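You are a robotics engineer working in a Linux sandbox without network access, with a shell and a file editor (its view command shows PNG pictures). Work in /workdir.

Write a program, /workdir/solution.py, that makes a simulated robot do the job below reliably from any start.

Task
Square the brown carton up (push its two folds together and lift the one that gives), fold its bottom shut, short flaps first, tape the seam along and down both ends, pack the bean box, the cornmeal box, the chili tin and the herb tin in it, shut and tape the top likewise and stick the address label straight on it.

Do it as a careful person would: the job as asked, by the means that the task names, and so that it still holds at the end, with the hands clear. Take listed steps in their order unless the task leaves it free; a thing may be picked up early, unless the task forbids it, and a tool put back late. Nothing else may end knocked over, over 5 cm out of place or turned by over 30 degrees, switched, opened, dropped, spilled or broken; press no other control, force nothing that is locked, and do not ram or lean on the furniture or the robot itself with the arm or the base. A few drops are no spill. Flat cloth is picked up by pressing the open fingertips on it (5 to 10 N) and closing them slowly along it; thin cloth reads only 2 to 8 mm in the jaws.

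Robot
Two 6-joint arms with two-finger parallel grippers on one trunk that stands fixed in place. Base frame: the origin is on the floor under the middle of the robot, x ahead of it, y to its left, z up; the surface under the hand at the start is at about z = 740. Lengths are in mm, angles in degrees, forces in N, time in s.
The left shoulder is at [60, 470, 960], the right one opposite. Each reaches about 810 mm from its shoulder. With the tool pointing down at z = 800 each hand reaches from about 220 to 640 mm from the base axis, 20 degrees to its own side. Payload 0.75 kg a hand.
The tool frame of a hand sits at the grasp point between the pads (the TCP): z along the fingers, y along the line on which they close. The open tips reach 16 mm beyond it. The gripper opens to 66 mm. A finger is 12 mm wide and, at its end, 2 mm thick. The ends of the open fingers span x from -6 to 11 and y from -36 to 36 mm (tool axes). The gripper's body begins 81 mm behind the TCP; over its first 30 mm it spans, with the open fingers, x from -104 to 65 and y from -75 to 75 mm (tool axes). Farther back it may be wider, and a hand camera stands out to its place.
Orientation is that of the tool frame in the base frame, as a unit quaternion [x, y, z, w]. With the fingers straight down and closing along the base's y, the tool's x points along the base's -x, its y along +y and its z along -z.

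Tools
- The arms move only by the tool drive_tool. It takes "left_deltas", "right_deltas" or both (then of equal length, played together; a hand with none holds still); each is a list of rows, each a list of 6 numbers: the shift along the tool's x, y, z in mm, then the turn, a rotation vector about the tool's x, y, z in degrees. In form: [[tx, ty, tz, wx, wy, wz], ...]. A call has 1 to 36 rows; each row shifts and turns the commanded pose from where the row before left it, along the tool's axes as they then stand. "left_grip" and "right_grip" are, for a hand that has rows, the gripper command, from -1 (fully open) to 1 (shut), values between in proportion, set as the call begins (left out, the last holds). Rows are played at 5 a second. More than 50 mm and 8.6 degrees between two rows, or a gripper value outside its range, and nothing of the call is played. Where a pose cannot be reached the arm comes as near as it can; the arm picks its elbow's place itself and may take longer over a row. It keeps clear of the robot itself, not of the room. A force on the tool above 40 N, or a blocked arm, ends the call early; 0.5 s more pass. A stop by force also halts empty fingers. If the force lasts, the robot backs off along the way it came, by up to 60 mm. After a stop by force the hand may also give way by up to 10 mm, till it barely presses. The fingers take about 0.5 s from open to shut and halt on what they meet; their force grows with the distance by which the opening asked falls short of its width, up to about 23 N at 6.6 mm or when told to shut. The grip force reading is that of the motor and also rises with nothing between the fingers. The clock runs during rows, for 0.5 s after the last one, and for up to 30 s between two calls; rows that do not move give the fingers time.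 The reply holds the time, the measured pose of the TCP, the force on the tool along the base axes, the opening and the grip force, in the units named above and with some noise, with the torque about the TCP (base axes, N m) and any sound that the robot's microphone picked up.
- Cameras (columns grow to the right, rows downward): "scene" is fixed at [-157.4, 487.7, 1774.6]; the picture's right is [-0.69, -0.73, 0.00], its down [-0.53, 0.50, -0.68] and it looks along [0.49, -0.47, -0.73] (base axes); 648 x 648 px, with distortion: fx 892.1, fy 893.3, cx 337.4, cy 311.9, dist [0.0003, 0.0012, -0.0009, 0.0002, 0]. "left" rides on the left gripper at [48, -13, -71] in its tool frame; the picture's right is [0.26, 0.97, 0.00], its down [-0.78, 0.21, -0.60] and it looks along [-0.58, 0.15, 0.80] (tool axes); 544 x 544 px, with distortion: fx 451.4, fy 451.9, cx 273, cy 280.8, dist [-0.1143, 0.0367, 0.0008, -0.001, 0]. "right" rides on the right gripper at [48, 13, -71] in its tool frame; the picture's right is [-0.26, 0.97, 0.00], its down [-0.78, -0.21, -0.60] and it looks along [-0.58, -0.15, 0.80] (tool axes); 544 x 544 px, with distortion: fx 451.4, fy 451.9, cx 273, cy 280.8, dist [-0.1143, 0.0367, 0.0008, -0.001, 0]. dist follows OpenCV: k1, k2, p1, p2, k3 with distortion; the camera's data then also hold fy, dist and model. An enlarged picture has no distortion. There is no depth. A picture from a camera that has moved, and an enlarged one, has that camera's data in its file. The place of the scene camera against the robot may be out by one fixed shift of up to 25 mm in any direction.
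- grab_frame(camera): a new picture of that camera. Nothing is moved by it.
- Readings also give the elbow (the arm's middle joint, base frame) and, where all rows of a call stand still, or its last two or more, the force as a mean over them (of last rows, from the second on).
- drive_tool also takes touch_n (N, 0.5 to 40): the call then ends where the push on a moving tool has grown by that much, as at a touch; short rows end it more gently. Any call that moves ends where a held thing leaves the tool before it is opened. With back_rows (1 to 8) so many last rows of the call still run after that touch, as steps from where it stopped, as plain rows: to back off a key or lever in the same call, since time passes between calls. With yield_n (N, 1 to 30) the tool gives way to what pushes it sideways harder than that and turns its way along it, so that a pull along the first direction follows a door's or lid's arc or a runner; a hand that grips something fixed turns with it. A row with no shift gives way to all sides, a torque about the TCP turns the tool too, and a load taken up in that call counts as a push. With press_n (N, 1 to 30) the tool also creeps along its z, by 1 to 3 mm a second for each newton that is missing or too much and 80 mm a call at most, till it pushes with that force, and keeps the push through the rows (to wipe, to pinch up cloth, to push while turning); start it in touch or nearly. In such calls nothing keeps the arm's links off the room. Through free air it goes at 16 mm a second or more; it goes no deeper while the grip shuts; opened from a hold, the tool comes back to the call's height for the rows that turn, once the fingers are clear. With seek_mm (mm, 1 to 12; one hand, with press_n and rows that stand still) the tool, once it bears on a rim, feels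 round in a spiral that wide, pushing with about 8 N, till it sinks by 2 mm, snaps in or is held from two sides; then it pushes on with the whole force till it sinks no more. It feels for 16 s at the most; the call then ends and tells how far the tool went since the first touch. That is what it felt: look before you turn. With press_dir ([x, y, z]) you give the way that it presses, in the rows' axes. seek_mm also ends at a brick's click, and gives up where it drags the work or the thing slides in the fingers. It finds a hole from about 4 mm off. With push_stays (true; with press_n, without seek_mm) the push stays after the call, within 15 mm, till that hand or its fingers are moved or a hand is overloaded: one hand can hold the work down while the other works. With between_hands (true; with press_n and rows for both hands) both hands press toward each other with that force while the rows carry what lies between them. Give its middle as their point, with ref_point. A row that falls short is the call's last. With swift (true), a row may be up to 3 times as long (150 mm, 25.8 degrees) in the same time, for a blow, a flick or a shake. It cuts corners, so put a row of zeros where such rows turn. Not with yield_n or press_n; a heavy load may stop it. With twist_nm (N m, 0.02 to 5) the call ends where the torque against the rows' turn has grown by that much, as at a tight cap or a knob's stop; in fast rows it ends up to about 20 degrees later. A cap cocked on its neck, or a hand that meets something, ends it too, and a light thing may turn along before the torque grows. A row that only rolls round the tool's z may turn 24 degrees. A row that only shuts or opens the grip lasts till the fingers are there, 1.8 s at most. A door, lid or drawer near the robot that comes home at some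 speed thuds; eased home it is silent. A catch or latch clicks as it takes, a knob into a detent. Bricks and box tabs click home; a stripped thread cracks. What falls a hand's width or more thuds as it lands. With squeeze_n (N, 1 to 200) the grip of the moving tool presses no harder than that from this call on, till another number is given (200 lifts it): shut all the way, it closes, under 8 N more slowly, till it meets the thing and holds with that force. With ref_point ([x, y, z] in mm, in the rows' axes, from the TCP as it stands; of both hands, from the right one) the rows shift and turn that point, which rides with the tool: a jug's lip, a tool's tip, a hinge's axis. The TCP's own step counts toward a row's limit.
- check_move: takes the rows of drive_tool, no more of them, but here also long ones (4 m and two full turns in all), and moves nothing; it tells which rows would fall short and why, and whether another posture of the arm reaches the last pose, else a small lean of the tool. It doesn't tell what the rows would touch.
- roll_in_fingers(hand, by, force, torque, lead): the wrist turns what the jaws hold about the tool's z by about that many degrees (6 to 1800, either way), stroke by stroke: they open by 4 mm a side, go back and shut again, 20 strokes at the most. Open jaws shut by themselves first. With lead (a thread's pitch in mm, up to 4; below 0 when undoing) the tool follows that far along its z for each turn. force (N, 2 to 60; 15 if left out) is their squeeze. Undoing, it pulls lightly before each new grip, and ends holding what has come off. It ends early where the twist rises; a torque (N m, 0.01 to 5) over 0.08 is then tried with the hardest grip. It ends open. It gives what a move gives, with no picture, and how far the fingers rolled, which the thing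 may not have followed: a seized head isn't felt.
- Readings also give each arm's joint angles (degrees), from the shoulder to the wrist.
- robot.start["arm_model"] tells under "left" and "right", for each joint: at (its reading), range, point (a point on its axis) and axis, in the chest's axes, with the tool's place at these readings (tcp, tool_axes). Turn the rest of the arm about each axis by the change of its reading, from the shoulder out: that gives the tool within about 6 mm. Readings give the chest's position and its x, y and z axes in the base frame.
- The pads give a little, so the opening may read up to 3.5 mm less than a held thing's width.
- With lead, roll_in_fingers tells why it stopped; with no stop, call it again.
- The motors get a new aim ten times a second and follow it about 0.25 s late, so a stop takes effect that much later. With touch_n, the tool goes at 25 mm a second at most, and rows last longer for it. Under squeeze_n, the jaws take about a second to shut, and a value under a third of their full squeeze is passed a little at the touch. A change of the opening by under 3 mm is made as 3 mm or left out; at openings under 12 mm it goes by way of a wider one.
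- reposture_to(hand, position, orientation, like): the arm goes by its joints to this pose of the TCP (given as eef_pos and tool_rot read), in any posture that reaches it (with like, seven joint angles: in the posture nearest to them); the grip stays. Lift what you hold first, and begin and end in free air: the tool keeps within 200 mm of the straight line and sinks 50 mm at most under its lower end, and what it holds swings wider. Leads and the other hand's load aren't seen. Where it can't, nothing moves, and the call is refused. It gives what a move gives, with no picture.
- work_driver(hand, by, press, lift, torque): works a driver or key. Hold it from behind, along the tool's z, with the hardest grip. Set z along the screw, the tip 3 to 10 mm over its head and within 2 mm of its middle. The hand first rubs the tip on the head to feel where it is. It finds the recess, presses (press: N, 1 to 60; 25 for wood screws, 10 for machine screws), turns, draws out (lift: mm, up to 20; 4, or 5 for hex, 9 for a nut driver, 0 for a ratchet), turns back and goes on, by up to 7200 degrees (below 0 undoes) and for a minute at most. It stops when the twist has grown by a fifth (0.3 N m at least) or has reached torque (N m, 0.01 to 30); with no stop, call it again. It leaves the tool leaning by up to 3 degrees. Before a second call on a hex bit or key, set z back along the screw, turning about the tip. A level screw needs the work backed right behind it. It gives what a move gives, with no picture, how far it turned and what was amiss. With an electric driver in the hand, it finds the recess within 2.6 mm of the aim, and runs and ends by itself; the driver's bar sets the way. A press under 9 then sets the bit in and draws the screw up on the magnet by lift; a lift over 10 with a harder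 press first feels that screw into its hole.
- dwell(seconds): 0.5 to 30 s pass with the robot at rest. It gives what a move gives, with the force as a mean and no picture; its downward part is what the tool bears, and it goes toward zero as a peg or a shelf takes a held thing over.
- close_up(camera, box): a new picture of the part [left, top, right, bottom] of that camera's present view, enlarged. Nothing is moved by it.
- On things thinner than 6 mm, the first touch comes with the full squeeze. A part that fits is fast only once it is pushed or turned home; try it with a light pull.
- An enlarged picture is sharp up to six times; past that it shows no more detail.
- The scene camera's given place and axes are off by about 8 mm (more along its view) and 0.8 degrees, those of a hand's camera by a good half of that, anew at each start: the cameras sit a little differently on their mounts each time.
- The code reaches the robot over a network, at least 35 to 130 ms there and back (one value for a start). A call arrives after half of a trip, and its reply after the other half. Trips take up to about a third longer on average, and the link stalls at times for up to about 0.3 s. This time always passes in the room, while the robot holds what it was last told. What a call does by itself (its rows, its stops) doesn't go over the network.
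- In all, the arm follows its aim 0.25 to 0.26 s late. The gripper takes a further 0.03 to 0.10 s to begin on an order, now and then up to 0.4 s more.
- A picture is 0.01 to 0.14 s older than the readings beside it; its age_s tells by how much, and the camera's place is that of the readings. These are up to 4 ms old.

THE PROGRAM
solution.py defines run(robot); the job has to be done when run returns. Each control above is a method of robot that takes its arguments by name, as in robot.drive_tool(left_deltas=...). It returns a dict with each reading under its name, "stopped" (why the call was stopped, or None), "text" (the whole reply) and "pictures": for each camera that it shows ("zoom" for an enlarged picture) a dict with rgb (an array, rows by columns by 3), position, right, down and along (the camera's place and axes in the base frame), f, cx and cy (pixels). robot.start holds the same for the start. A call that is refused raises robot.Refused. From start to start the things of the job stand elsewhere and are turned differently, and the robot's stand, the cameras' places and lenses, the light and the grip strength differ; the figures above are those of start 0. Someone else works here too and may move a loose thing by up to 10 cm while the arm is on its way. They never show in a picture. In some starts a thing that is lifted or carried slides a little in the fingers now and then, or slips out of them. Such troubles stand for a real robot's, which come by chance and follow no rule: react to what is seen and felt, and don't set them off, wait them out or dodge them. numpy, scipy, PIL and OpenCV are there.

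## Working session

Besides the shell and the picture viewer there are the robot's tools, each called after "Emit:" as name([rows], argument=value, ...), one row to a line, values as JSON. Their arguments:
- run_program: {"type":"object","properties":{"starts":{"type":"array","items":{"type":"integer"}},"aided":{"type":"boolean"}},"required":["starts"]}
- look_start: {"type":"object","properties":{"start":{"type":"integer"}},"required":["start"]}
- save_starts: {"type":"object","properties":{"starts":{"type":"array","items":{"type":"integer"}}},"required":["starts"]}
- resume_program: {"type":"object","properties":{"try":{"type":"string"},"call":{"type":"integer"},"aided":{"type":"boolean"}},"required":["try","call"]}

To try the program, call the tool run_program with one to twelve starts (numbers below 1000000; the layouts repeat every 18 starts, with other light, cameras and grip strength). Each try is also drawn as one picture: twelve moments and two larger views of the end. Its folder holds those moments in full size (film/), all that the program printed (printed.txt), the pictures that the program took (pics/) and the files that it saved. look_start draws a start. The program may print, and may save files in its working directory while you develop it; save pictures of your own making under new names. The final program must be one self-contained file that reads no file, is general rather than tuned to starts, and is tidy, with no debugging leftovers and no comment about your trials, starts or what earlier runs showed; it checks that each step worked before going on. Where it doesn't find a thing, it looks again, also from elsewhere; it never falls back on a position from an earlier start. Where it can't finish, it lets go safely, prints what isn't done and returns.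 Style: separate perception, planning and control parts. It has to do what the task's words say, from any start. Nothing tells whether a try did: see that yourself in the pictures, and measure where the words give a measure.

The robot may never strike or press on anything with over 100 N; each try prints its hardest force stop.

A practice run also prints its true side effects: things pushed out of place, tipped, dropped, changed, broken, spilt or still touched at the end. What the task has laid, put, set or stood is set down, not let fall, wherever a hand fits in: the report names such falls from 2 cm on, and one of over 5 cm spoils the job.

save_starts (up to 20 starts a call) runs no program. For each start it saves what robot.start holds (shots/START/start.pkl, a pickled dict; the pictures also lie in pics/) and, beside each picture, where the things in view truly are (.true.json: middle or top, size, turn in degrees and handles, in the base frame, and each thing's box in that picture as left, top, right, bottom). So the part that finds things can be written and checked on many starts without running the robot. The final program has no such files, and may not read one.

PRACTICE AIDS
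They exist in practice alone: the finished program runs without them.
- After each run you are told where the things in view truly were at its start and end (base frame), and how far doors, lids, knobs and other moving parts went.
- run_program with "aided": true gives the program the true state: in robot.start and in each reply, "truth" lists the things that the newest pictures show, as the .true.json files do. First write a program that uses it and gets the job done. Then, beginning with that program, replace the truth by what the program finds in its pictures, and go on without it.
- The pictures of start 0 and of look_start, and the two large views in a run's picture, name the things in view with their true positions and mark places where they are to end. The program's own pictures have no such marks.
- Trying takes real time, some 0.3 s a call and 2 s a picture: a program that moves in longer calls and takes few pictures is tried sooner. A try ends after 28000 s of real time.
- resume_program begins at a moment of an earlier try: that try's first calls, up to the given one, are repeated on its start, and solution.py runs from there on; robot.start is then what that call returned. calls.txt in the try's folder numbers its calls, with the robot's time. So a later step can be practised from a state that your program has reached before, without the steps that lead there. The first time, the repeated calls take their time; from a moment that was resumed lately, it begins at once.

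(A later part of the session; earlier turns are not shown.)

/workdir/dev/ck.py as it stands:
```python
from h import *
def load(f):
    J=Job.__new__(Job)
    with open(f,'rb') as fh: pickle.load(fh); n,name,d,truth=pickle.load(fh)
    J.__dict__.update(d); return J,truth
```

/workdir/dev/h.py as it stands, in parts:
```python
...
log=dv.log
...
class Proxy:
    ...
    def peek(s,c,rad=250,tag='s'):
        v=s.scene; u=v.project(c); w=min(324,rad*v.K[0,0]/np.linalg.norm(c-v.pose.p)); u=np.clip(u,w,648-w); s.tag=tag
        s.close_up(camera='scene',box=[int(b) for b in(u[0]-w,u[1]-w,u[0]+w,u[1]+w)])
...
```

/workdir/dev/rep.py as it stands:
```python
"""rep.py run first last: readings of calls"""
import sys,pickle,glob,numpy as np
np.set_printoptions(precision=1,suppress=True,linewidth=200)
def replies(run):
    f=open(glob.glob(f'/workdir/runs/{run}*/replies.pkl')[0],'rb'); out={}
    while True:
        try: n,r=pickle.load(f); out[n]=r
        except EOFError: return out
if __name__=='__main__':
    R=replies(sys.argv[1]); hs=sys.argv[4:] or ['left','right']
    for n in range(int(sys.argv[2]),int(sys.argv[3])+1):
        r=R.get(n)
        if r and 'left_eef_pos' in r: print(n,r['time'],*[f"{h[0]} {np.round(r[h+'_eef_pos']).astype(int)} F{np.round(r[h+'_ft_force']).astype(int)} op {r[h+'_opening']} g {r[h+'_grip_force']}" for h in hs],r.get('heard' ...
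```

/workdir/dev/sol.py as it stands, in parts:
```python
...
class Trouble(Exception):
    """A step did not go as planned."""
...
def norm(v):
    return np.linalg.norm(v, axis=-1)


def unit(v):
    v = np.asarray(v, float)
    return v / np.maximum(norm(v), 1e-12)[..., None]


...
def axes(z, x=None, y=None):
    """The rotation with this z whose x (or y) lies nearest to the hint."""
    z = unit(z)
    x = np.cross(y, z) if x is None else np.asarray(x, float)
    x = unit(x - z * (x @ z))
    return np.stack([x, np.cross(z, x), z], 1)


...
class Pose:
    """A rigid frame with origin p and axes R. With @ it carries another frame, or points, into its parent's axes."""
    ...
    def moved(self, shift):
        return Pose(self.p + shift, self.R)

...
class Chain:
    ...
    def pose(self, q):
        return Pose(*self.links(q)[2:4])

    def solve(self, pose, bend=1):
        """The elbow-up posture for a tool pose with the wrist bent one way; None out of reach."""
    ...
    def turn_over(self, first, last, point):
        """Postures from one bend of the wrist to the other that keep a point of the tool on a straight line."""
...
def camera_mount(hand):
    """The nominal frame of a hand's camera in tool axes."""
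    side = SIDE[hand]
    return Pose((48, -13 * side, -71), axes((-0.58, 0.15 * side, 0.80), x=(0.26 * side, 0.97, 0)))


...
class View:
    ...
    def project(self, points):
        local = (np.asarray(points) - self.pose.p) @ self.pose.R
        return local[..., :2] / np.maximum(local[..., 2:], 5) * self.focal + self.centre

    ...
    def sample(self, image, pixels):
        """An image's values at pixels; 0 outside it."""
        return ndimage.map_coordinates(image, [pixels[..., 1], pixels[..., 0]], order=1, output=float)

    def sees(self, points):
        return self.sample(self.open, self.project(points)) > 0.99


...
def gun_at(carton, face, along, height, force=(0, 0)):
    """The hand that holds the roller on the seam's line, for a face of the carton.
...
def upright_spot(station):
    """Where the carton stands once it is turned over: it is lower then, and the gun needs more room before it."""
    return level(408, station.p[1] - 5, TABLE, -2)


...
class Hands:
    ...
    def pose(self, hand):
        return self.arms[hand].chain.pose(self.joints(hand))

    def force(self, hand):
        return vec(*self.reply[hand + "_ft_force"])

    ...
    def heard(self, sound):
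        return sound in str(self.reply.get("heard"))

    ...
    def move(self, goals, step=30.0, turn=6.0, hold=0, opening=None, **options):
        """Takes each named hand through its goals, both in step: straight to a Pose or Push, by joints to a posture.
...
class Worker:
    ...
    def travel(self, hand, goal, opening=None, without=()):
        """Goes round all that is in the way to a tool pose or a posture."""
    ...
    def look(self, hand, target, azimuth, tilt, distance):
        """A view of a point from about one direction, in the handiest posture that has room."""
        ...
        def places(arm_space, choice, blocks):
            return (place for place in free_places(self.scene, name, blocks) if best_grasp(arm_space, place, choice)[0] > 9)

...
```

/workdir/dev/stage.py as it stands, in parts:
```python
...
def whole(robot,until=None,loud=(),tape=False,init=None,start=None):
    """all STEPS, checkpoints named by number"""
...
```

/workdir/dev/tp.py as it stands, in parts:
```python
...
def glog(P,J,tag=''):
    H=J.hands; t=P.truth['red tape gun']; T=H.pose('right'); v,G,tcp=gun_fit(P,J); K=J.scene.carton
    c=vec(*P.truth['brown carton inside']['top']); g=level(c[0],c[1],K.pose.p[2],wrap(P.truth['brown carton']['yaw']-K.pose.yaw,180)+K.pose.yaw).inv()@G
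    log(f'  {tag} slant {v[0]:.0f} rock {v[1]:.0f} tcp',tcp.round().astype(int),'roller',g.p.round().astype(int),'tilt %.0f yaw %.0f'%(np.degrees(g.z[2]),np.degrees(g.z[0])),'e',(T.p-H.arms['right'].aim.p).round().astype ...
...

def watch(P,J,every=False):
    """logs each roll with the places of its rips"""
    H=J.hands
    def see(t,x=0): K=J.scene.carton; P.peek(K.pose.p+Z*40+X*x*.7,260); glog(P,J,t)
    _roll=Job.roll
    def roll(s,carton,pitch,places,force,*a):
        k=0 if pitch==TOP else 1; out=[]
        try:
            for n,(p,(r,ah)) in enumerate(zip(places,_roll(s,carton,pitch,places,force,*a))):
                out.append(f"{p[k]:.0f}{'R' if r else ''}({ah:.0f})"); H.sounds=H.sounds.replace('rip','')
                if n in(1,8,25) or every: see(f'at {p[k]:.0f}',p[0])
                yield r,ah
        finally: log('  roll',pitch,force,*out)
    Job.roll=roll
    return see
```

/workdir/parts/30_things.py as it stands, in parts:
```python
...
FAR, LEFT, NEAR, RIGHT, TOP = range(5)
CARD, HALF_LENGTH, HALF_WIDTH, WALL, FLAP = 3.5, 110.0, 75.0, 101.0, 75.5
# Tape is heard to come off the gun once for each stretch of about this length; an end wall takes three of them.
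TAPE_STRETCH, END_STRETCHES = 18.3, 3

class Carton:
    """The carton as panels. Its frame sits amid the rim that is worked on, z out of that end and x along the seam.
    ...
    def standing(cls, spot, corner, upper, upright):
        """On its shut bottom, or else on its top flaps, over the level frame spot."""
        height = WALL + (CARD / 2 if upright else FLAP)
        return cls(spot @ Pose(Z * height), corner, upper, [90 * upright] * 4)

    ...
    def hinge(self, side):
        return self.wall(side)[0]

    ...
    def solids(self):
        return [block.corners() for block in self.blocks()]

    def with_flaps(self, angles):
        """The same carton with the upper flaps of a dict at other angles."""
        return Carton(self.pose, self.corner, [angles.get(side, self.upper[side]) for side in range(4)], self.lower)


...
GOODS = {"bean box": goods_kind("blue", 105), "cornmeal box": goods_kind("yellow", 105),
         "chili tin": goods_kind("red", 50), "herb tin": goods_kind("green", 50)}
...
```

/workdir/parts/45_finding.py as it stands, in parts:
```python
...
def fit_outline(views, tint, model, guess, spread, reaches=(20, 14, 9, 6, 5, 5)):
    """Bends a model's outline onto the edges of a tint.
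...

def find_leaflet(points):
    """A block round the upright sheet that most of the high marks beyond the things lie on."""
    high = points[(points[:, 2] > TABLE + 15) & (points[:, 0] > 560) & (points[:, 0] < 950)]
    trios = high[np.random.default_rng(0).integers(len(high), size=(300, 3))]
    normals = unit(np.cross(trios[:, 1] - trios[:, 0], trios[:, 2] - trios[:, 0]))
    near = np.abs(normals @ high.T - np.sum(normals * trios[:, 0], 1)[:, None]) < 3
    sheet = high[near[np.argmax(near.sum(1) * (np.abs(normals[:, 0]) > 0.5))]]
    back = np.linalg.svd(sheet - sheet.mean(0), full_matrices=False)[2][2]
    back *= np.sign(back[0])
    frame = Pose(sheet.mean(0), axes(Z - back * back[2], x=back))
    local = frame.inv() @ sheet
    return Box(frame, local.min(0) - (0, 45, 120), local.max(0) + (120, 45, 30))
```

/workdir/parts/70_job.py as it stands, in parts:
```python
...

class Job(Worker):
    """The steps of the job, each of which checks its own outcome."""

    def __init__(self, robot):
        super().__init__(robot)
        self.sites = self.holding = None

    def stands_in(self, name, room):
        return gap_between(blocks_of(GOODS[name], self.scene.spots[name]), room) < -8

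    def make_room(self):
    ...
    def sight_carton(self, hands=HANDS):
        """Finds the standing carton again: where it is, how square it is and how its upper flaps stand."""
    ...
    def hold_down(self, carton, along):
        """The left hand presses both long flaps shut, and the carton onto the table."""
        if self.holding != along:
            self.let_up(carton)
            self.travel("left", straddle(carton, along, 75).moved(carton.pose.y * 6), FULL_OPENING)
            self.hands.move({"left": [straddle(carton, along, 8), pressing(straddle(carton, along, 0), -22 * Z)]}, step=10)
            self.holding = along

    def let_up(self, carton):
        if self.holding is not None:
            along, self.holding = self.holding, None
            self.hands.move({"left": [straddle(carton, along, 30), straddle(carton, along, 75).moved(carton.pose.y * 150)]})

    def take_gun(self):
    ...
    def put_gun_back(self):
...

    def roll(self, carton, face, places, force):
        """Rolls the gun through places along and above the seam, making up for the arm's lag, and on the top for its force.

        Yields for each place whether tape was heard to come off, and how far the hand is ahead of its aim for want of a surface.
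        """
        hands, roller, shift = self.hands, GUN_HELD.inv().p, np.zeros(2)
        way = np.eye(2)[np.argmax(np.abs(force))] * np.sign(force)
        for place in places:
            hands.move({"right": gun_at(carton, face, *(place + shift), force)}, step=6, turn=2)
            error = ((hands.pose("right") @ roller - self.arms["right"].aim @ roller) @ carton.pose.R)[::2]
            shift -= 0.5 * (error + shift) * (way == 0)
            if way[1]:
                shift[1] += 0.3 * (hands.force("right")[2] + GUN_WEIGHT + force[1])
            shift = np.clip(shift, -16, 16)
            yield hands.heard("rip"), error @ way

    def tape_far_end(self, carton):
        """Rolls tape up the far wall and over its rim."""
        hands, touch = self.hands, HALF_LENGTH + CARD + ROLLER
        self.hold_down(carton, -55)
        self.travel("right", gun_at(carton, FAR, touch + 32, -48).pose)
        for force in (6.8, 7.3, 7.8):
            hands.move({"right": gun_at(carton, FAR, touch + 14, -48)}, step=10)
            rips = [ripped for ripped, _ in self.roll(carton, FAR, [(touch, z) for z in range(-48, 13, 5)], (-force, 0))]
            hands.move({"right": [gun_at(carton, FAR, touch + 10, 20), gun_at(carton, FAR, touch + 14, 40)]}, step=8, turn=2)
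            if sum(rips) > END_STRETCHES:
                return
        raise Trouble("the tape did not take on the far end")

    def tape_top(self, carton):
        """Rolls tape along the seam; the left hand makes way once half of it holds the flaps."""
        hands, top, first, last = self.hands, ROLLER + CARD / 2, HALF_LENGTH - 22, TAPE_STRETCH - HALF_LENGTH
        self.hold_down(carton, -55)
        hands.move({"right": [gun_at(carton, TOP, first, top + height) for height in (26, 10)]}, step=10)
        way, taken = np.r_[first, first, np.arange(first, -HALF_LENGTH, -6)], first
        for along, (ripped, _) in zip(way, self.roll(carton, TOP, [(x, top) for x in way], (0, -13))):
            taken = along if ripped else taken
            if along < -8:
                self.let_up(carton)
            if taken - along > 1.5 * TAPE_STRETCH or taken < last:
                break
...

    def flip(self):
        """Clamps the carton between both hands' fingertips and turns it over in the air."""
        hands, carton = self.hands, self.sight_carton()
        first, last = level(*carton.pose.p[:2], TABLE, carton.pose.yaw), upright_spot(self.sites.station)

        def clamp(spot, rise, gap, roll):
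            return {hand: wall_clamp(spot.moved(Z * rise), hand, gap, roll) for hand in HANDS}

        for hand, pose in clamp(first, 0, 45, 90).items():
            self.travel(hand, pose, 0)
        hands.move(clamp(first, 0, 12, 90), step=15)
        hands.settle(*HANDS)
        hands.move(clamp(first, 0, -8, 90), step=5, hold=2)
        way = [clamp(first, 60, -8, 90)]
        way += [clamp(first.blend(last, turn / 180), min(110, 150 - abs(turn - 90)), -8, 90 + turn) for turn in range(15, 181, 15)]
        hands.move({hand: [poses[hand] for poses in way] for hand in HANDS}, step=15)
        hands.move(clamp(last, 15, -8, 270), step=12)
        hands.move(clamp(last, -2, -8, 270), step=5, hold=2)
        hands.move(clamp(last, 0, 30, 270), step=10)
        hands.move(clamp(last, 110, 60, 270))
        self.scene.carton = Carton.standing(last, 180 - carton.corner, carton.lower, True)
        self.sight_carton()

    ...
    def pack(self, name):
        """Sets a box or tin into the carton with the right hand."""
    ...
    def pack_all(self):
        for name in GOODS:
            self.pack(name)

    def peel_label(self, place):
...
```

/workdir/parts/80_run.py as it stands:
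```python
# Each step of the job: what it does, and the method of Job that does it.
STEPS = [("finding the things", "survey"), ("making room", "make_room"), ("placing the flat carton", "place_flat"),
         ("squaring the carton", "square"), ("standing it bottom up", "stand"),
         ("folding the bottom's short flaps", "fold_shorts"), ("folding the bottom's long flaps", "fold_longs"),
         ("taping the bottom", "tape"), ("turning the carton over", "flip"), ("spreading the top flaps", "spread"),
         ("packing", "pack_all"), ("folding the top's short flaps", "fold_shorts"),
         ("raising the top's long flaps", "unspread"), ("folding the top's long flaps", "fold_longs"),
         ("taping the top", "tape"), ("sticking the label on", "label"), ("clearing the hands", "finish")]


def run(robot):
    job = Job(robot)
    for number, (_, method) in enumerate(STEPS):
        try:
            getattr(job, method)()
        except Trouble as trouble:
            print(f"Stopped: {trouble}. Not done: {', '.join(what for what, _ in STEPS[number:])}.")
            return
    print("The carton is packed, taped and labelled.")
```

View /workdir/pics/a.jpg

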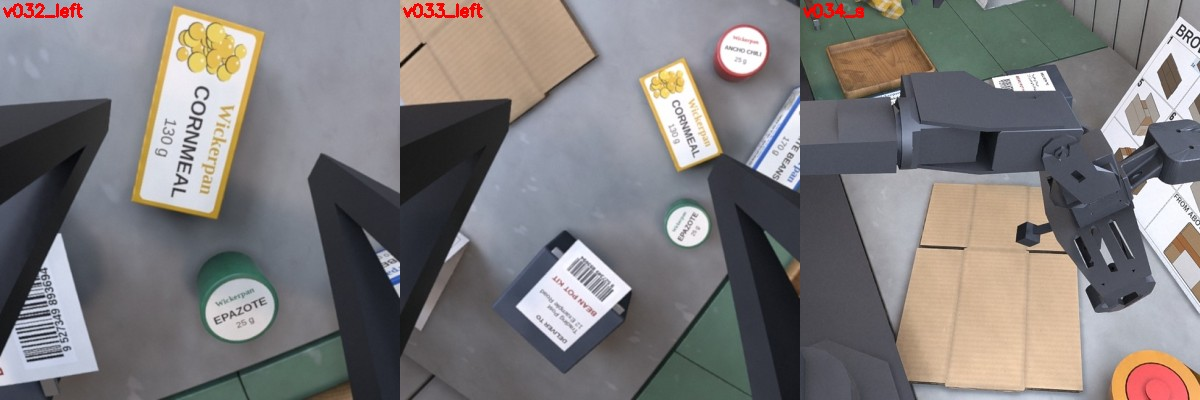

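```bash
cd /workdir; cat > dev/exp.py <<'E'
from tp import *
def run(robot):
    whole(robot,until=8,tape=True)
E
python3 - <<'E'
s=open('/workdir/dev/tp.py').read()
s=s.replace("if n in(1,8,25) or every:","if n in(1,8,25) or (every and (pitch!=FAR or n%3==0)):")
open('/workdir/dev/tp.py','w').write(s)
E
```

```text
(no output)
```

Emit:
resume_program(try="096_start2", call=179, aided=true)

```text
start 2: the program ran to its end; ended at 457 s after 71 calls; force stops 0; side effects: parcel back bottom is still touched; parcel front bottom is still touched; parcel gun is still touched; picture: runs/097_start2/film.png
truly, at the start (base frame, mm): brown carton middle [372.0, -157.0, 742.0], turned -90.0 degrees; bean box middle [282.0, 28.0, 760.0], turned 0.0 degrees; brown carton inside top [327.0, -157.0, 818.0], turned -90.0 degrees; cornmeal box middle [417.0, 28.0, 760.0], turned 0.0 degrees; chili tin middle [256.0, 201.0, 760.0], turned -3.0 degrees; herb tin middle [346.0, 165.0, 760.0], turned -170.0 degrees; address label middle [502.0, 143.0, 815.0], turned -90.0 degrees; brown carton left wall middle [372.0, -122.0, 748.0], turned to 2.0 degrees (shut 90.0, open 0.0); brown carton left bottom flap middle [287.0, -122.0, 748.0], turned to 0.0 degrees (shut 90.0, open 0.0); brown carton front bottom flap middle [283.0, -157.0, 742.0], turned to 0.0 degrees (shut 90.0, open 0.0); brown carton left top flap middle [457.0, -122.0, 748.0], turned to 0.0 degrees (shut 90.0, open 0.0); brown carton front top flap middle [461.0, -157.0, 742.0], turned to 0.0 degrees (shut 90.0, open 0.0); brown carton back wall middle [372.0, -307.0, 751.0], turned to 178.0 degrees (shut 90.0, open 0.0); brown carton back bottom flap middle [283.0, -307.0, 751.0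], turned to 0.0 degrees (shut 90.0, open 0.0); brown carton back top flap middle [461.0, -307.0, 751.0], turned to 0.0 degrees (shut 90.0, open 0.0); label feeder middle [528.0, 143.0, 777.0], turned -90.0 degrees
truly, at the end (base frame, mm): bean box middle [533.0, 273.0, 760.0], turned 0.0 degrees; brown carton inside top [379.0, -150.0, 911.0], turned 173.0 degrees; cornmeal box middle [543.0, 361.0, 760.0], turned 0.0 degrees; chili tin middle [256.0, 201.0, 760.0], turned -3.0 degrees; herb tin middle [346.0, 165.0, 760.0], turned -170.0 degrees; address label middle [502.0, 143.0, 815.0], turned -90.0 degrees; brown carton right bottom flap middle [305.0, -142.0, 913.0], turned to 90.7 degrees (shut 90.0, open 0.0); brown carton front bottom flap middle [384.0, -111.0, 917.0], turned to 90.4 degrees (shut 90.0, open 0.0); brown carton back bottom flap middle [372.0, -188.0, 917.0], turned to 90.4 degrees (shut 90.0, open 0.0); red tape gun middle [455.0, -158.0, 1097.0], turned 1.0 degrees; brown carton right wall middle [267.0, -137.0, 866.0], turned to 88.8 degrees (shut 90.0, open 0.0); brown carton back wall middle [368.0, -226.0, 866.0], turned to 91.2 degrees (shut 90.0, open 0.0); brown carton left bottom flap middle [451.0, -157.0, 913.0], turned to 90.7 degrees (shut 90.0, open 0.0); brown carton right top flap middle [267.0, -137.0, 781.0], turned to 0.0 degrees (shut 90.0, open 0.0); brown carton left wall middle [489.0, -162.0, 866.0], turned to 88.8 degrees (shut 90.0, open 0.0); brown carton back top flap middle [368.0, -224.0, 778.0], turned to 3.1 degrees (shut 90.0, open 0.0)
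truly, parts that move: brown carton left wall turns from 90 (shut) to 0 (open) degrees: 2 at the start, 2 to 135 on the way, 88.8 at the end; brown carton left bottom flap turns from 90 (shut) to 0 (open) degrees: 0 at the start, 0 to 140.3 on the way, 90.7 at the end; brown carton front bottom flap turns from 90 (shut) to 0 (open) degrees: 0 at the start, 0 to 90.4 on the way, 90.4 at the end; brown carton left top flap turns from 90 (shut) to 0 (open) degrees: 0 at the start, 0 to 0 on the way, -0 at the end; brown carton front top flap turns from 90 (shut) to 0 (open) degrees: 0 at the start, -0.9 to 2 on the way, -0.3 at the end; brown carton back wall turns from 90 (shut) to 0 (open) degrees: 178 at the start, 45 to 178 on the way, 91.2 at the end; brown carton back bottom flap turns from 90 (shut) to 0 (open) degrees: 0 at the start, -1.4 to 90.4 on the way, 90.4 at the end; brown carton back top flap turns from 90 (shut) to 0 (open) degrees: 0 at the start, -0.5 to 3.7 on the way, 3.1 at the end
```

```bash
cd /workdir; N=70 W=170 ./last
```

```text
/workdir/runs/097_start2
resumed (np.float64(0.0), '/workdir/runs/096_start2/ck_0179_07tape.pkl')
  at -48 slant 34 rock -14 tcp [-187   30  -12] roller [123   1 -55] tilt -3 yaw 1 e [-2  4 -4] Mz -0.81 F [11  1 -4] 24.4 [ 380 -150]
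  at -43 slant 34 rock -14 tcp [-187   29  -11] roller [123   2 -51] tilt -3 yaw 1 e [-2  5 -7] Mz -0.69 F [ 5  0 -8] 24.4 [ 380 -150]
  at -33 slant 34 rock -14 tcp [-187   29  -11] roller [123   0 -37] tilt -3 yaw 1 e [-2  5 -7] Mz -0.71 F [ 5 -2 -8] 24.6 [ 380 -150]
  at -18 slant 34 rock -14 tcp [-187   30  -12] roller [122   0 -21] tilt -3 yaw 1 e [-3  5 -7] Mz -0.73 F [ 4  0 -7] 24.6 [ 380 -150]
  at -8 slant 34 rock -14 tcp [-187   30  -12] roller [122   0 -12] tilt -3 yaw 2 e [-3  5 -7] Mz -0.69 F [ 6  0 -7] 24.6 [ 380 -150]
  at -3 slant 34 rock -15 tcp [-187   30  -11] roller [123   2  -7] tilt -3 yaw 2 e [-3  5 -7] Mz -0.76 F [ 6 -1 -7] 24.6 [ 380 -150]
  at 12 slant 33 rock -14 tcp [-186   29  -11] roller [115   4  11] tilt -3 yaw 2 e [-8 11 -2] Mz -0.28 F [ 2 -1 -5] 24.4 [ 380 -150]
  roll 0 (-6.8, 0) -48(3) -43(4) -38R(4) -33(5) -28(5) -23(5) -18(5) -13R(5) -8(5) -3(5) 2(6) 7R(11) 12(13)
  at -48 slant 33 rock -15 tcp [-191   29  -12] roller [123  -2 -58] tilt -3 yaw 1 e [-2  3 -4] Mz -0.88 F [12  1 -4] 24.8 snap [ 380 -150]
  at -43 slant 34 rock -16 tcp [-190   30  -12] roller [122  -3 -52] tilt -3 yaw 1 e [-2  3 -6] Mz -0.80 F [ 5 -1 -8] 25.0 [ 380 -150]
  at -33 slant 33 rock -16 tcp [-190   30  -13] roller [122  -6 -41] tilt -2 yaw 2 e [-2  3 -7] Mz -0.83 F [ 6  0 -7] 25.2 [ 380 -150]
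  at -18 slant 33 rock -16 tcp [-190   29  -12] roller [123  -2 -24] tilt -3 yaw 2 e [-3  4 -7] Mz -0.78 F [ 5 -2 -7] 25.2 [ 379 -150]
  at -8 slant 33 rock -16 tcp [-191   29  -13] roller [123  -4 -14] tilt -2 yaw 2 e [-3  5 -6] Mz -0.73 F [ 5  0 -7] 25.2 [ 379 -150]
  at -3 slant 33 rock -16 tcp [-191   29  -13] roller [123  -4 -10] tilt -2 yaw 2 e [-3  5 -6] Mz -0.70 F [ 4 -1 -8] 25.2 [ 379 -150]
  at 12 slant 33 rock -15 tcp [-190   29  -12] roller [116   2   9] tilt -3 yaw 2 e [-8  9 -3] Mz -0.48 F [ 3 -1 -4] 25.0 [ 379 -150]
  roll 0 (-7.3, 0) -48(3) -43(4) -38R(5) -33(5) -28R(6) -23(5) -18(5) -13(5) -8R(6) -3(6) 2(6) 7(6) 12R(12)
  at 88 slant 32 rock 0 tcp [-193   29  -12] roller [87 11 14] tilt -2 yaw 0 e [0 3 7] Mz -0.03 F [ 2  1 16] 21.0 [ 380 -150]
  at 88 slant 32 rock -1 tcp [-193   29  -12] roller [89  9 14] tilt -2 yaw 2 e [-2  3  5] Mz -0.12 F [-2  0  9] 21.0 [ 380 -150]
  at 88 slant 33 rock -1 tcp [-193   28  -12] roller [88 12 14] tilt -3 yaw 1 e [-2  4  5] Mz 0.12 F [-3 -2 12] 21.0 [ 380 -150]
  at 82 slant 33 rock -2 tcp [-194   30  -13] roller [88 10 14] tilt -3 yaw 2 e [-2  3  4] Mz -0.16 F [ 3  2 11] 21.0 [ 380 -150]
  at 76 slant 33 rock -4 tcp [-193   29  -13] roller [88  9 14] tilt -2 yaw 3 e [-1  2  2] Mz -0.25 F [ 2  2 10] 21.0 [ 380 -150]
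  at 70 slant 33 rock -4 tcp [-193   30  -13] roller [87  5 14] tilt -2 yaw 3 e [ 2 -1  1] Mz -0.34 F [ 4  2 10] 21.0 [ 379 -150]
  at 64 slant 33 rock -4 tcp [-193   29  -14] roller [80  3 14] tilt -2 yaw 2 e [ 3 -2  1] Mz -0.41 F [ 4  1 10] 21.0 [ 379 -150]
  at 58 slant 33 rock -4 tcp [-193   29  -13] roller [74  2 14] tilt -2 yaw 2 e [ 4 -4  0] Mz -0.47 F [4 1 9] 21.0 [ 379 -150]
  roll 4 (0, -13) 88R(-7) 88(-5) 88(-4) 82(-4) 76(-2) 70(-1) 64(-1) 58(-1)
TROUBLE tape the tape did not take along the top ['tape:1843', 'tape_top:1812']
   carton [388.0, -73.0, 866.0] 173.0 90 in [379.0, -150.0, 911.0] kb=90 kt=3 kw=91 fb=90 ft=-0 lb=91 lt=-0 lw=89 rb=91 rt=0 rw=89
   est [ 374.3 -148.2  916.5] yaw -6.7 corner 89.8 [90.  87.7 88.8 88.6]
real time 108 cpu 3
```

```bash
cd /workdir; ./py dev/rep.py 096_start0 258 284 right | cut -c1-120; R=095_start9 N=1 ./last 3 420 v001_left.jpg v002_right.jpg v003_left.jpg
```

```text
258 493.0 r [ 279 -124 1126] F[3 0 9] op 20.8 g 22.9 rip 
259 493.8 r [ 274 -123 1126] F[3 1 8] op 20.8 g 22.3  
260 494.6 r [ 268 -123 1126] F[4 1 8] op 20.8 g 22.8  
261 495.6 r [ 261 -122 1126] F[3 0 8] op 20.8 g 22.6 rip 
262 497.3 r [ 264 -119 1146] F[-2 -2 -6] op 20.8 g 22.7  
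263 498.5 r [ 244 -116 1146] F[ 3  2 -2] op 20.8 g 22.8  
264 503.3 r [  81  -97 1038] F[ 2 -2 -4] op 20.8 g 22.8  
265 505.1 r [  81  -97 1038] F[ 1 -3 -4] op 20.8 g 22.8  
266 508.9 r [  81  -96 1039] F[ 2 -1 -4] op 20.8 g 23.1  
267 510.3 r [  80  -97 1005] F[ 0  1 -3] op 20.8 g 22.9  
268 511.9 r [  87  -97 1007] F[-6  2 -3] op 21.1 g 23.4 rip 
269 513.0 r [  88  -96 1010] F[-8  3 -5] op 21.4 g 23.2  
270 513.9 r [  89  -96 1010] F[-7  1 -2] op 21.8 g 22.9  
272 514.8 r [  92  -97 1003] F[-9  2 -1] op 22.1 g 22.7 rip 
273 515.6 r [ 92 -97 998] F[-8  2 -2] op 22.1 g 22.9  
274 516.4 r [ 92 -97 993] F[-8  2  0] op 22.1 g 22.8  
275 517.2 r [ 92 -97 990] F[-8  2  0] op 22.1 g 23.1  
276 517.9 r [ 92 -97 985] F[-9  1  0] op 22.1 g 23.4 rip 
277 518.7 r [ 92 -98 980] F[-8  3  2] op 22.1 g 23.0  
278 519.5 r [ 92 -98 974] F[-9  1  1] op 22.1 g 22.7  
280 521.1 r [ 84 -98 978] F[ 1  1 -8] op 22.1 g 23.0  
281 524.0 r [  75  -97 1122] F[ 0  1 -6] op 22.1 g 22.6 snap 
282 526.6 r [  75  -97 1123] F[ 0  1 -6] op 22.1 g 23.1  
283 531.8 r [ 241 -116 1230] F[-2 -2 -6] op 19.8 g 20.3  
/workdir/runs/095_start9
    address label [423.0, -123.0, 846.0] -93.0 0 [844.0, 847.0]
```

View /workdir/pics/a.jpg

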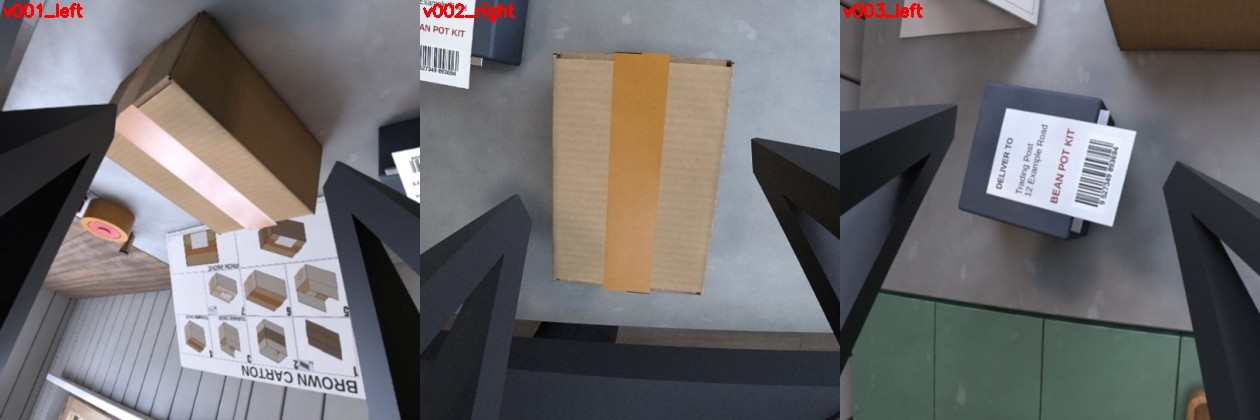

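```bash
cd /workdir
cat > /tmp/edit1.py <<'E'
import re
def sub(f,a,b,n=1):
    s=open(f).read(); assert a in s,(f,a); open(f,'w').write(s.replace(a,b,n))
def block(f,start,end,new):
    s=open(f).read(); i=s.index(start); j=s.index(end,i) if end else len(s); open(f,'w').write(s[:i]+new+s[j:])
E
cp /tmp/edit1.py dev/ed.py
./py - <<'E'
from ed import *
sub('parts/30_things.py','''    def with_flaps(self''','''    def stretches(self, face):
        """Frames amid each stretch of tape on a face, x out of the face and y across the tape."""
        if face == TOP:
            middles = np.arange(TAPE_STRETCH / 2 - HALF_LENGTH, HALF_LENGTH, TAPE_STRETCH)
            return [self.pose @ Pose((along, 0, CARD / 2), axes(X, x=Z)) for along in middles]
        return [self.hinge(face) @ Pose((CARD / 2, 0, CARD - END_TAPE * share)) for share in (1 / 6, 1 / 2, 5 / 6)]

    def with_flaps(self''')
sub('parts/30_things.py','''# Tape is heard to come off the gun once for each stretch of about this length; an end wall takes three of them.
TAPE_STRETCH, END_STRETCHES = 18.3, 3''','''# Tape is heard to come off the gun once for each stretch of about this length. It goes so far down each end.
TAPE_STRETCH, END_TAPE = 18.3, 50.0''')
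sub('parts/45_finding.py','''def find_leaflet''','''def align(view, carton):
    """The carton shifted a little, so that its outline lies on that in one view."""
    def build(shift):
        return Carton(carton.pose.moved(shift), carton.corner, carton.upper, carton.lower)

    return build(fit_outline([view], "brown", lambda shift: build(shift).solids(), (0, 0, 0), (5, 5, 3), (12, 8, 5))[0])


def tape_contrast(view, stretch):
    """How much the middle of a stretch differs from the card on both sides, in hue or by glare; nan if it is not in view."""
    bands = np.array([[stretch @ vec(0, middle + y, z) for y in range(-5, 6) for z in range(-3, 4)]
                      for middle in (-38, -12, 12, 38)])
    if not view.sees(bands).all() or stretch.x @ unit(view.pose.p - stretch.p) < 0.15:
        return np.nan
    pixels = view.project(bands)
    red, green, blue = (np.log(np.median(view.sample(view.rgb[..., k], pixels), 1) + 8) for k in range(3))
    warmth, light = (np.sort(value[1:3] - value[[0, 3]]) for value in (red - blue, green))
    return max(warmth[0], -warmth[1], light[0] - 0.1)


def find_leaflet''')
block('parts/70_job.py','    def roll(self','    def flip(self','''    def roll(self, carton, face, places, force):
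        """Rolls the gun through places along and above the seam; it makes up for the arm's lag, and presses harder where
        no tape comes off.

        Yields for each place how far it lies from the last rip, and how far the hand has gone on for want of a surface.
        """
        hands, roller, shift, taken = self.hands, GUN_HELD.inv().p, np.zeros(2), vec(*places[0])
        way, gains = np.eye(2)[np.argmax(np.abs(force))] * np.sign(force), [1.0, 1.08, 1.16]
        for place in places:
            while True:
                hands.move({"right": gun_at(carton, face, *(place + shift), gains[0] * vec(*force))}, step=6, turn=2)
                taken = vec(*place) if hands.heard("rip") else taken
                if face == TOP or len(gains) == 1 or norm(place - taken) < TAPE_STRETCH or place[1] > -4:
                    break
                gains.pop(0)
            error = ((hands.pose("right") @ roller - self.arms["right"].aim @ roller) @ carton.pose.R)[::2]
            shift -= 0.5 * (error + shift) * (way == 0)
            if face == TOP:
                shift[1] += 0.3 * (hands.force("right")[2] + GUN_WEIGHT + force[1])
            shift = np.clip(shift, -16, 16)
            yield norm(place - taken), error @ way

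    def tape_far_end(self, carton):
        """Rolls tape up the far wall and over its rim."""
        hands, touch = self.hands, HALF_LENGTH + CARD + ROLLER
        self.hold_down(carton, -55)
        self.travel("right", gun_at(carton, FAR, touch + 32, -48).pose)
        hands.move({"right": gun_at(carton, FAR, touch + 14, -48)}, step=10)
        hands.move({"right": gun_at(carton, FAR, touch, -48, (-4, 0))}, step=5, turn=2)
        for _ in self.roll(carton, FAR, [(touch, z) for z in range(-44, 13, 4)], (-7.3, 0)):
            pass
        hands.move({"right": [gun_at(carton, FAR, touch + 10, 20), gun_at(carton, FAR, touch + 14, 40)]}, step=8, turn=2)

    def tape_top(self, carton, first):
        """Rolls tape along the seam from a place on; the left hand makes way once half of it holds the flaps.

        False if the tape stopped coming off.
        """
        hands, top = self.hands, ROLLER + CARD / 2
        if first > -8:
            self.hold_down(carton, -55)
        else:
            self.let_up(carton)
        self.travel("right", gun_at(carton, TOP, first, top + 34).pose)
        hands.move({"right": gun_at(carton, TOP, first, top + 10)}, step=10)
        way = np.r_[first, first, np.arange(first, -HALF_LENGTH - 3, -6)]
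        for along, (bare, _) in zip(way, self.roll(carton, TOP, [(x, top) for x in way], (0, -13))):
            if bare > 2.2 * TAPE_STRETCH or along + bare < TAPE_STRETCH - HALF_LENGTH - 3:
                break
            if along < -8 and bare < TAPE_STRETCH:
                self.let_up(carton)
        hands.move({"right": gun_at(carton, TOP, along, top + 26)}, step=10)
        return bare < 2.2 * TAPE_STRETCH

    def turn_wrist(self, pose):
        """Takes the gun to a pose that needs the wrist bent the other way."""
        arm = self.arms["right"]
        self.hands.move({"right": arm.chain.turn_over(arm.q, arm.chain.solve(pose, -np.sign(arm.q[4])), GUN_HELD.inv().p)}, step=15)

    def tape_near_end(self, carton):
        """Rolls tape down the near wall, and draws the gun away till the tape parts."""
        hands, touch = self.hands, -HALF_LENGTH - CARD - ROLLER
        self.let_up(carton)
        self.travel("right", gun_at(carton, TOP, touch, 45).pose)
        self.turn_wrist(gun_at(carton, NEAR, touch - 14, 24).pose)
        self.hold_down(carton, 5)
        hands.move({"right": gun_at(carton, NEAR, touch - 14, -10)}, step=10)
        hands.move({"right": gun_at(carton, NEAR, touch, -10, (2, 0))}, step=5, hold=1)
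        way = np.r_[-6, np.arange(-8, -44, -5)]
        for height, (_, ahead) in zip(way, self.roll(carton, NEAR, [(touch, z) for z in way], (6.8, -0.5))):
            if ahead > 11:
                break
        hands.move({"right": gun_at(carton, NEAR, touch - 10, height + 6)}, step=6, turn=2)
        hands.move({"right": [gun_at(carton, NEAR, touch - 14, 20), gun_at(carton, NEAR, touch - 20, 110)]}, step=15)
        self.let_up(carton)
        self.turn_wrist(gun_at(carton, TOP, touch, 120).pose)

    def sight_tape(self):
        """For each face, the stretches of the seam that have no tape."""
        carton, bare = self.sight_carton(), {}
        for face, viewpoints in TAPE_VIEWPOINTS.items():
            stretches = carton.stretches(face)
            contrasts = np.full(len(stretches), np.nan)
            for hand, *viewpoint in viewpoints:
                unseen = [stretch.p for stretch, contrast in zip(stretches, contrasts) if not contrast > TAPE_CONTRAST]
                if unseen:
                    view = self.look(hand, np.mean(unseen, 0), *viewpoint)
                    contrasts = np.fmax(contrasts, [tape_contrast(view, stretch) for stretch in align(view, carton).stretches(face)])
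            bare[face] = [stretch for stretch, contrast in zip(stretches, contrasts) if not contrast > TAPE_CONTRAST]
        return bare

    def tape(self):
        """Tapes the seam and both ends, and goes over what is still bare with a fresh hold on the gun."""
        bare = {face: self.scene.carton.stretches(face) for face in (FAR, TOP, NEAR)}
        for _ in range(5):
            carton, laid = self.scene.carton, True
            self.take_gun()
            if bare[FAR]:
                self.tape_far_end(carton)
            if bare[TOP]:
                along = max((carton.pose.inv() @ stretch.p)[0] for stretch in bare[TOP])
                laid = self.tape_top(carton, min(along + TAPE_STRETCH, HALF_LENGTH - 16))
            if bare[NEAR] and laid:
                self.tape_near_end(carton)
            self.put_gun_back()
            if self.holding is not None and not laid:
                bare[FAR] = []
                continue
            self.let_up(carton)
            bare = self.sight_tape()
            if not any(bare.values()):
                return
        raise Trouble("the tape did not take")

''')
sub('parts/70_job.py','''

class Job(''','''# From where the tape on each face is looked at, and by how much it differs from the card at the least.
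TAPE_VIEWPOINTS = {TOP: [("right", 150, 12, 350), ("right", 60, 20, 300)],
                   FAR: [("right", 135, 45, 280), ("right", 170, 25, 280)],
                   NEAR: [("right", 45, 45, 280), ("left", -45, 45, 300)]}
TAPE_CONTRAST = 0.12


class Job(''')
sub('parts/70_job.py','''    def stands_in(self''','''    def attempt(self, step):
        """Does a step; after trouble it frees the hands and does what is left of the step."""
        for _ in range(3):
            try:
                return step()
            except Trouble as trouble:
                self.recover(trouble)
        return step()

    def recover(self, trouble):
        if "not in the hand" not in str(trouble) and "had been" not in str(trouble):
            raise trouble

    def stands_in(self''')
sub('parts/70_job.py','''        for name in GOODS:
            self.pack(name)''','''        for name in GOODS:
            if name in self.scene.spots:
                self.pack(name)''')
sub('parts/80_run.py','getattr(job, method)()','job.attempt(getattr(job, method))')
block('dev/tp.py','def watch(',None,'''def watch(P,J,every=False):
    """logs each roll with the places of its rips"""
    H=J.hands
    def see(t,x=0):
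        if 'red tape gun' in P.truth: K=J.scene.carton; P.peek(K.pose.p+Z*40+X*x*.7,260); glog(P,J,t)
    _roll=Job.roll
    def roll(s,carton,face,places,force,*a):
        k=0 if face==TOP else 1; out=['R' if H.heard('rip') else '']
        try:
            for n,(p,(r,ah)) in enumerate(zip(places,_roll(s,carton,face,places,force,*a))):
                out.append(f"{p[k]:.0f}{'R' if H.heard('rip') else ''}"+(f"({ah:.0f})" if n%4==0 else '')); H.sounds=H.sounds.replace('rip','')
                if n in(1,8,25) or (every and face==TOP and n%2): see(f'at {p[k]:.0f}',p[0])
                yield r,ah
        finally: log('  roll','FLNRT'[face],*out)
    Job.roll=roll
    _tc=sol.tape_contrast; got=[]
    def tc(v,s): c=_tc(v,s); got.append(c); return c
    sol.tape_contrast=tc
    _st=Job.sight_tape
    def st(s):
        got.clear(); b=_st(s); log('  contrasts',' '.join(f'{100*c:.0f}' for c in got),'| bare',{'FLNRT'[f]:len(v) for f,v in b.items()}); return b
    Job.sight_tape=st
    if hasattr(Job,'recover'):
        _rc=Job.recover
        def rc(s,e): log('  RETRY',e,[f'{f.name}:{f.lineno}' for f in traceback.extract_tb(e.__traceback__)[1:]]); return _rc(s,e)
        Job.recover=rc
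    return see
''')
E
./build; cat > dev/t_look.py <<'E'
from ck import *
import glob
for f in sorted(glob.glob('/workdir/runs/09[46]*/ck_*tape.pkl')):
    J,truth=load(f)
    for a in J.arms.values(): a.q=PARKED.copy(); a.load=None
    for K in (J.scene.carton,Carton.standing(upright_spot(J.sites.station),90,(90,)*4,True)):
        J.scene.carton=K; out=[]
        for face,vs in TAPE_VIEWPOINTS.items():
            st=K.stretches(face); c=np.mean([s.p for s in st],0)
            for hand,*v in vs:
                got=[]
                J.travel=lambda h,q,o: got.append(q); J.snap=lambda h:None
                try: J.look(hand,c,*v); cam=J.arms[hand].chain.pose(got[0])@camera_mount(hand); out.append(f"{'FLNRT'[face]}{st[0].x@unit(cam.p-c):.2f}/{norm(cam.p-c):.0f}")
                except Trouble: out.append('FLNRT'[face]+'--')
        print(f[14:25],K.pose.p,*out)
E
./py dev/t_look.py
```

```text
094_start9/ [ 417.  -157.2  842.8] T0.98/350 T0.94/300 F0.54/280 F0.22/280 N0.46/280 N0.54/300
094_start9/ [ 408.  -160.   842.8] T0.98/350 T0.94/300 F0.52/280 F0.22/280 N0.48/280 N0.52/300
096_start0/ [ 375.1 -147.   916.5] T0.98/350 T0.94/300 F0.55/280 F0.22/280 N0.44/280 N0.55/300
096_start0/ [ 408.  -160.   842.8] T0.98/350 T0.94/300 F0.52/280 F0.22/280 N0.48/280 N0.52/300
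096_start1/ [ 378.4 -145.2  916.5] T0.98/350 T0.94/300 F0.54/280 F0.22/280 N0.46/280 N0.54/300
096_start1/ [ 408.  -160.   842.8] T0.98/350 T0.94/300 F0.52/280 F0.22/280 N0.48/280 N0.52/300
096_start2/ [ 374.3 -148.2  916.5] T0.98/350 T0.94/300 F0.56/280 F0.22/280 N0.44/280 N0.56/300
096_start2/ [ 408.  -160.   842.8] T0.98/350 T0.94/300 F0.52/280 F0.22/280 N0.48/280 N0.52/300
```

```bash
cd /workdir; cat > dev/exp.py <<'E'
from tp import *
def run(robot):
    whole(robot,tape=True)
E
cat > sum <<'E'
#!/bin/bash
# sum RUN [pattern]: short summary of each start of a run
for d in /workdir/runs/$1_start*; do echo "--- ${d##*_start}: $(grep '^== CK' $d/log.txt | tail -1)"; grep -E "TROUBLE|RETRY|STOP|OOR|ALL DONE|Error|real time${2:+|$2}" $d/log.txt | cut -c1-${W:-200} | tail -${N:-12}; done
E
chmod +x sum
```

```text
(no output)
```

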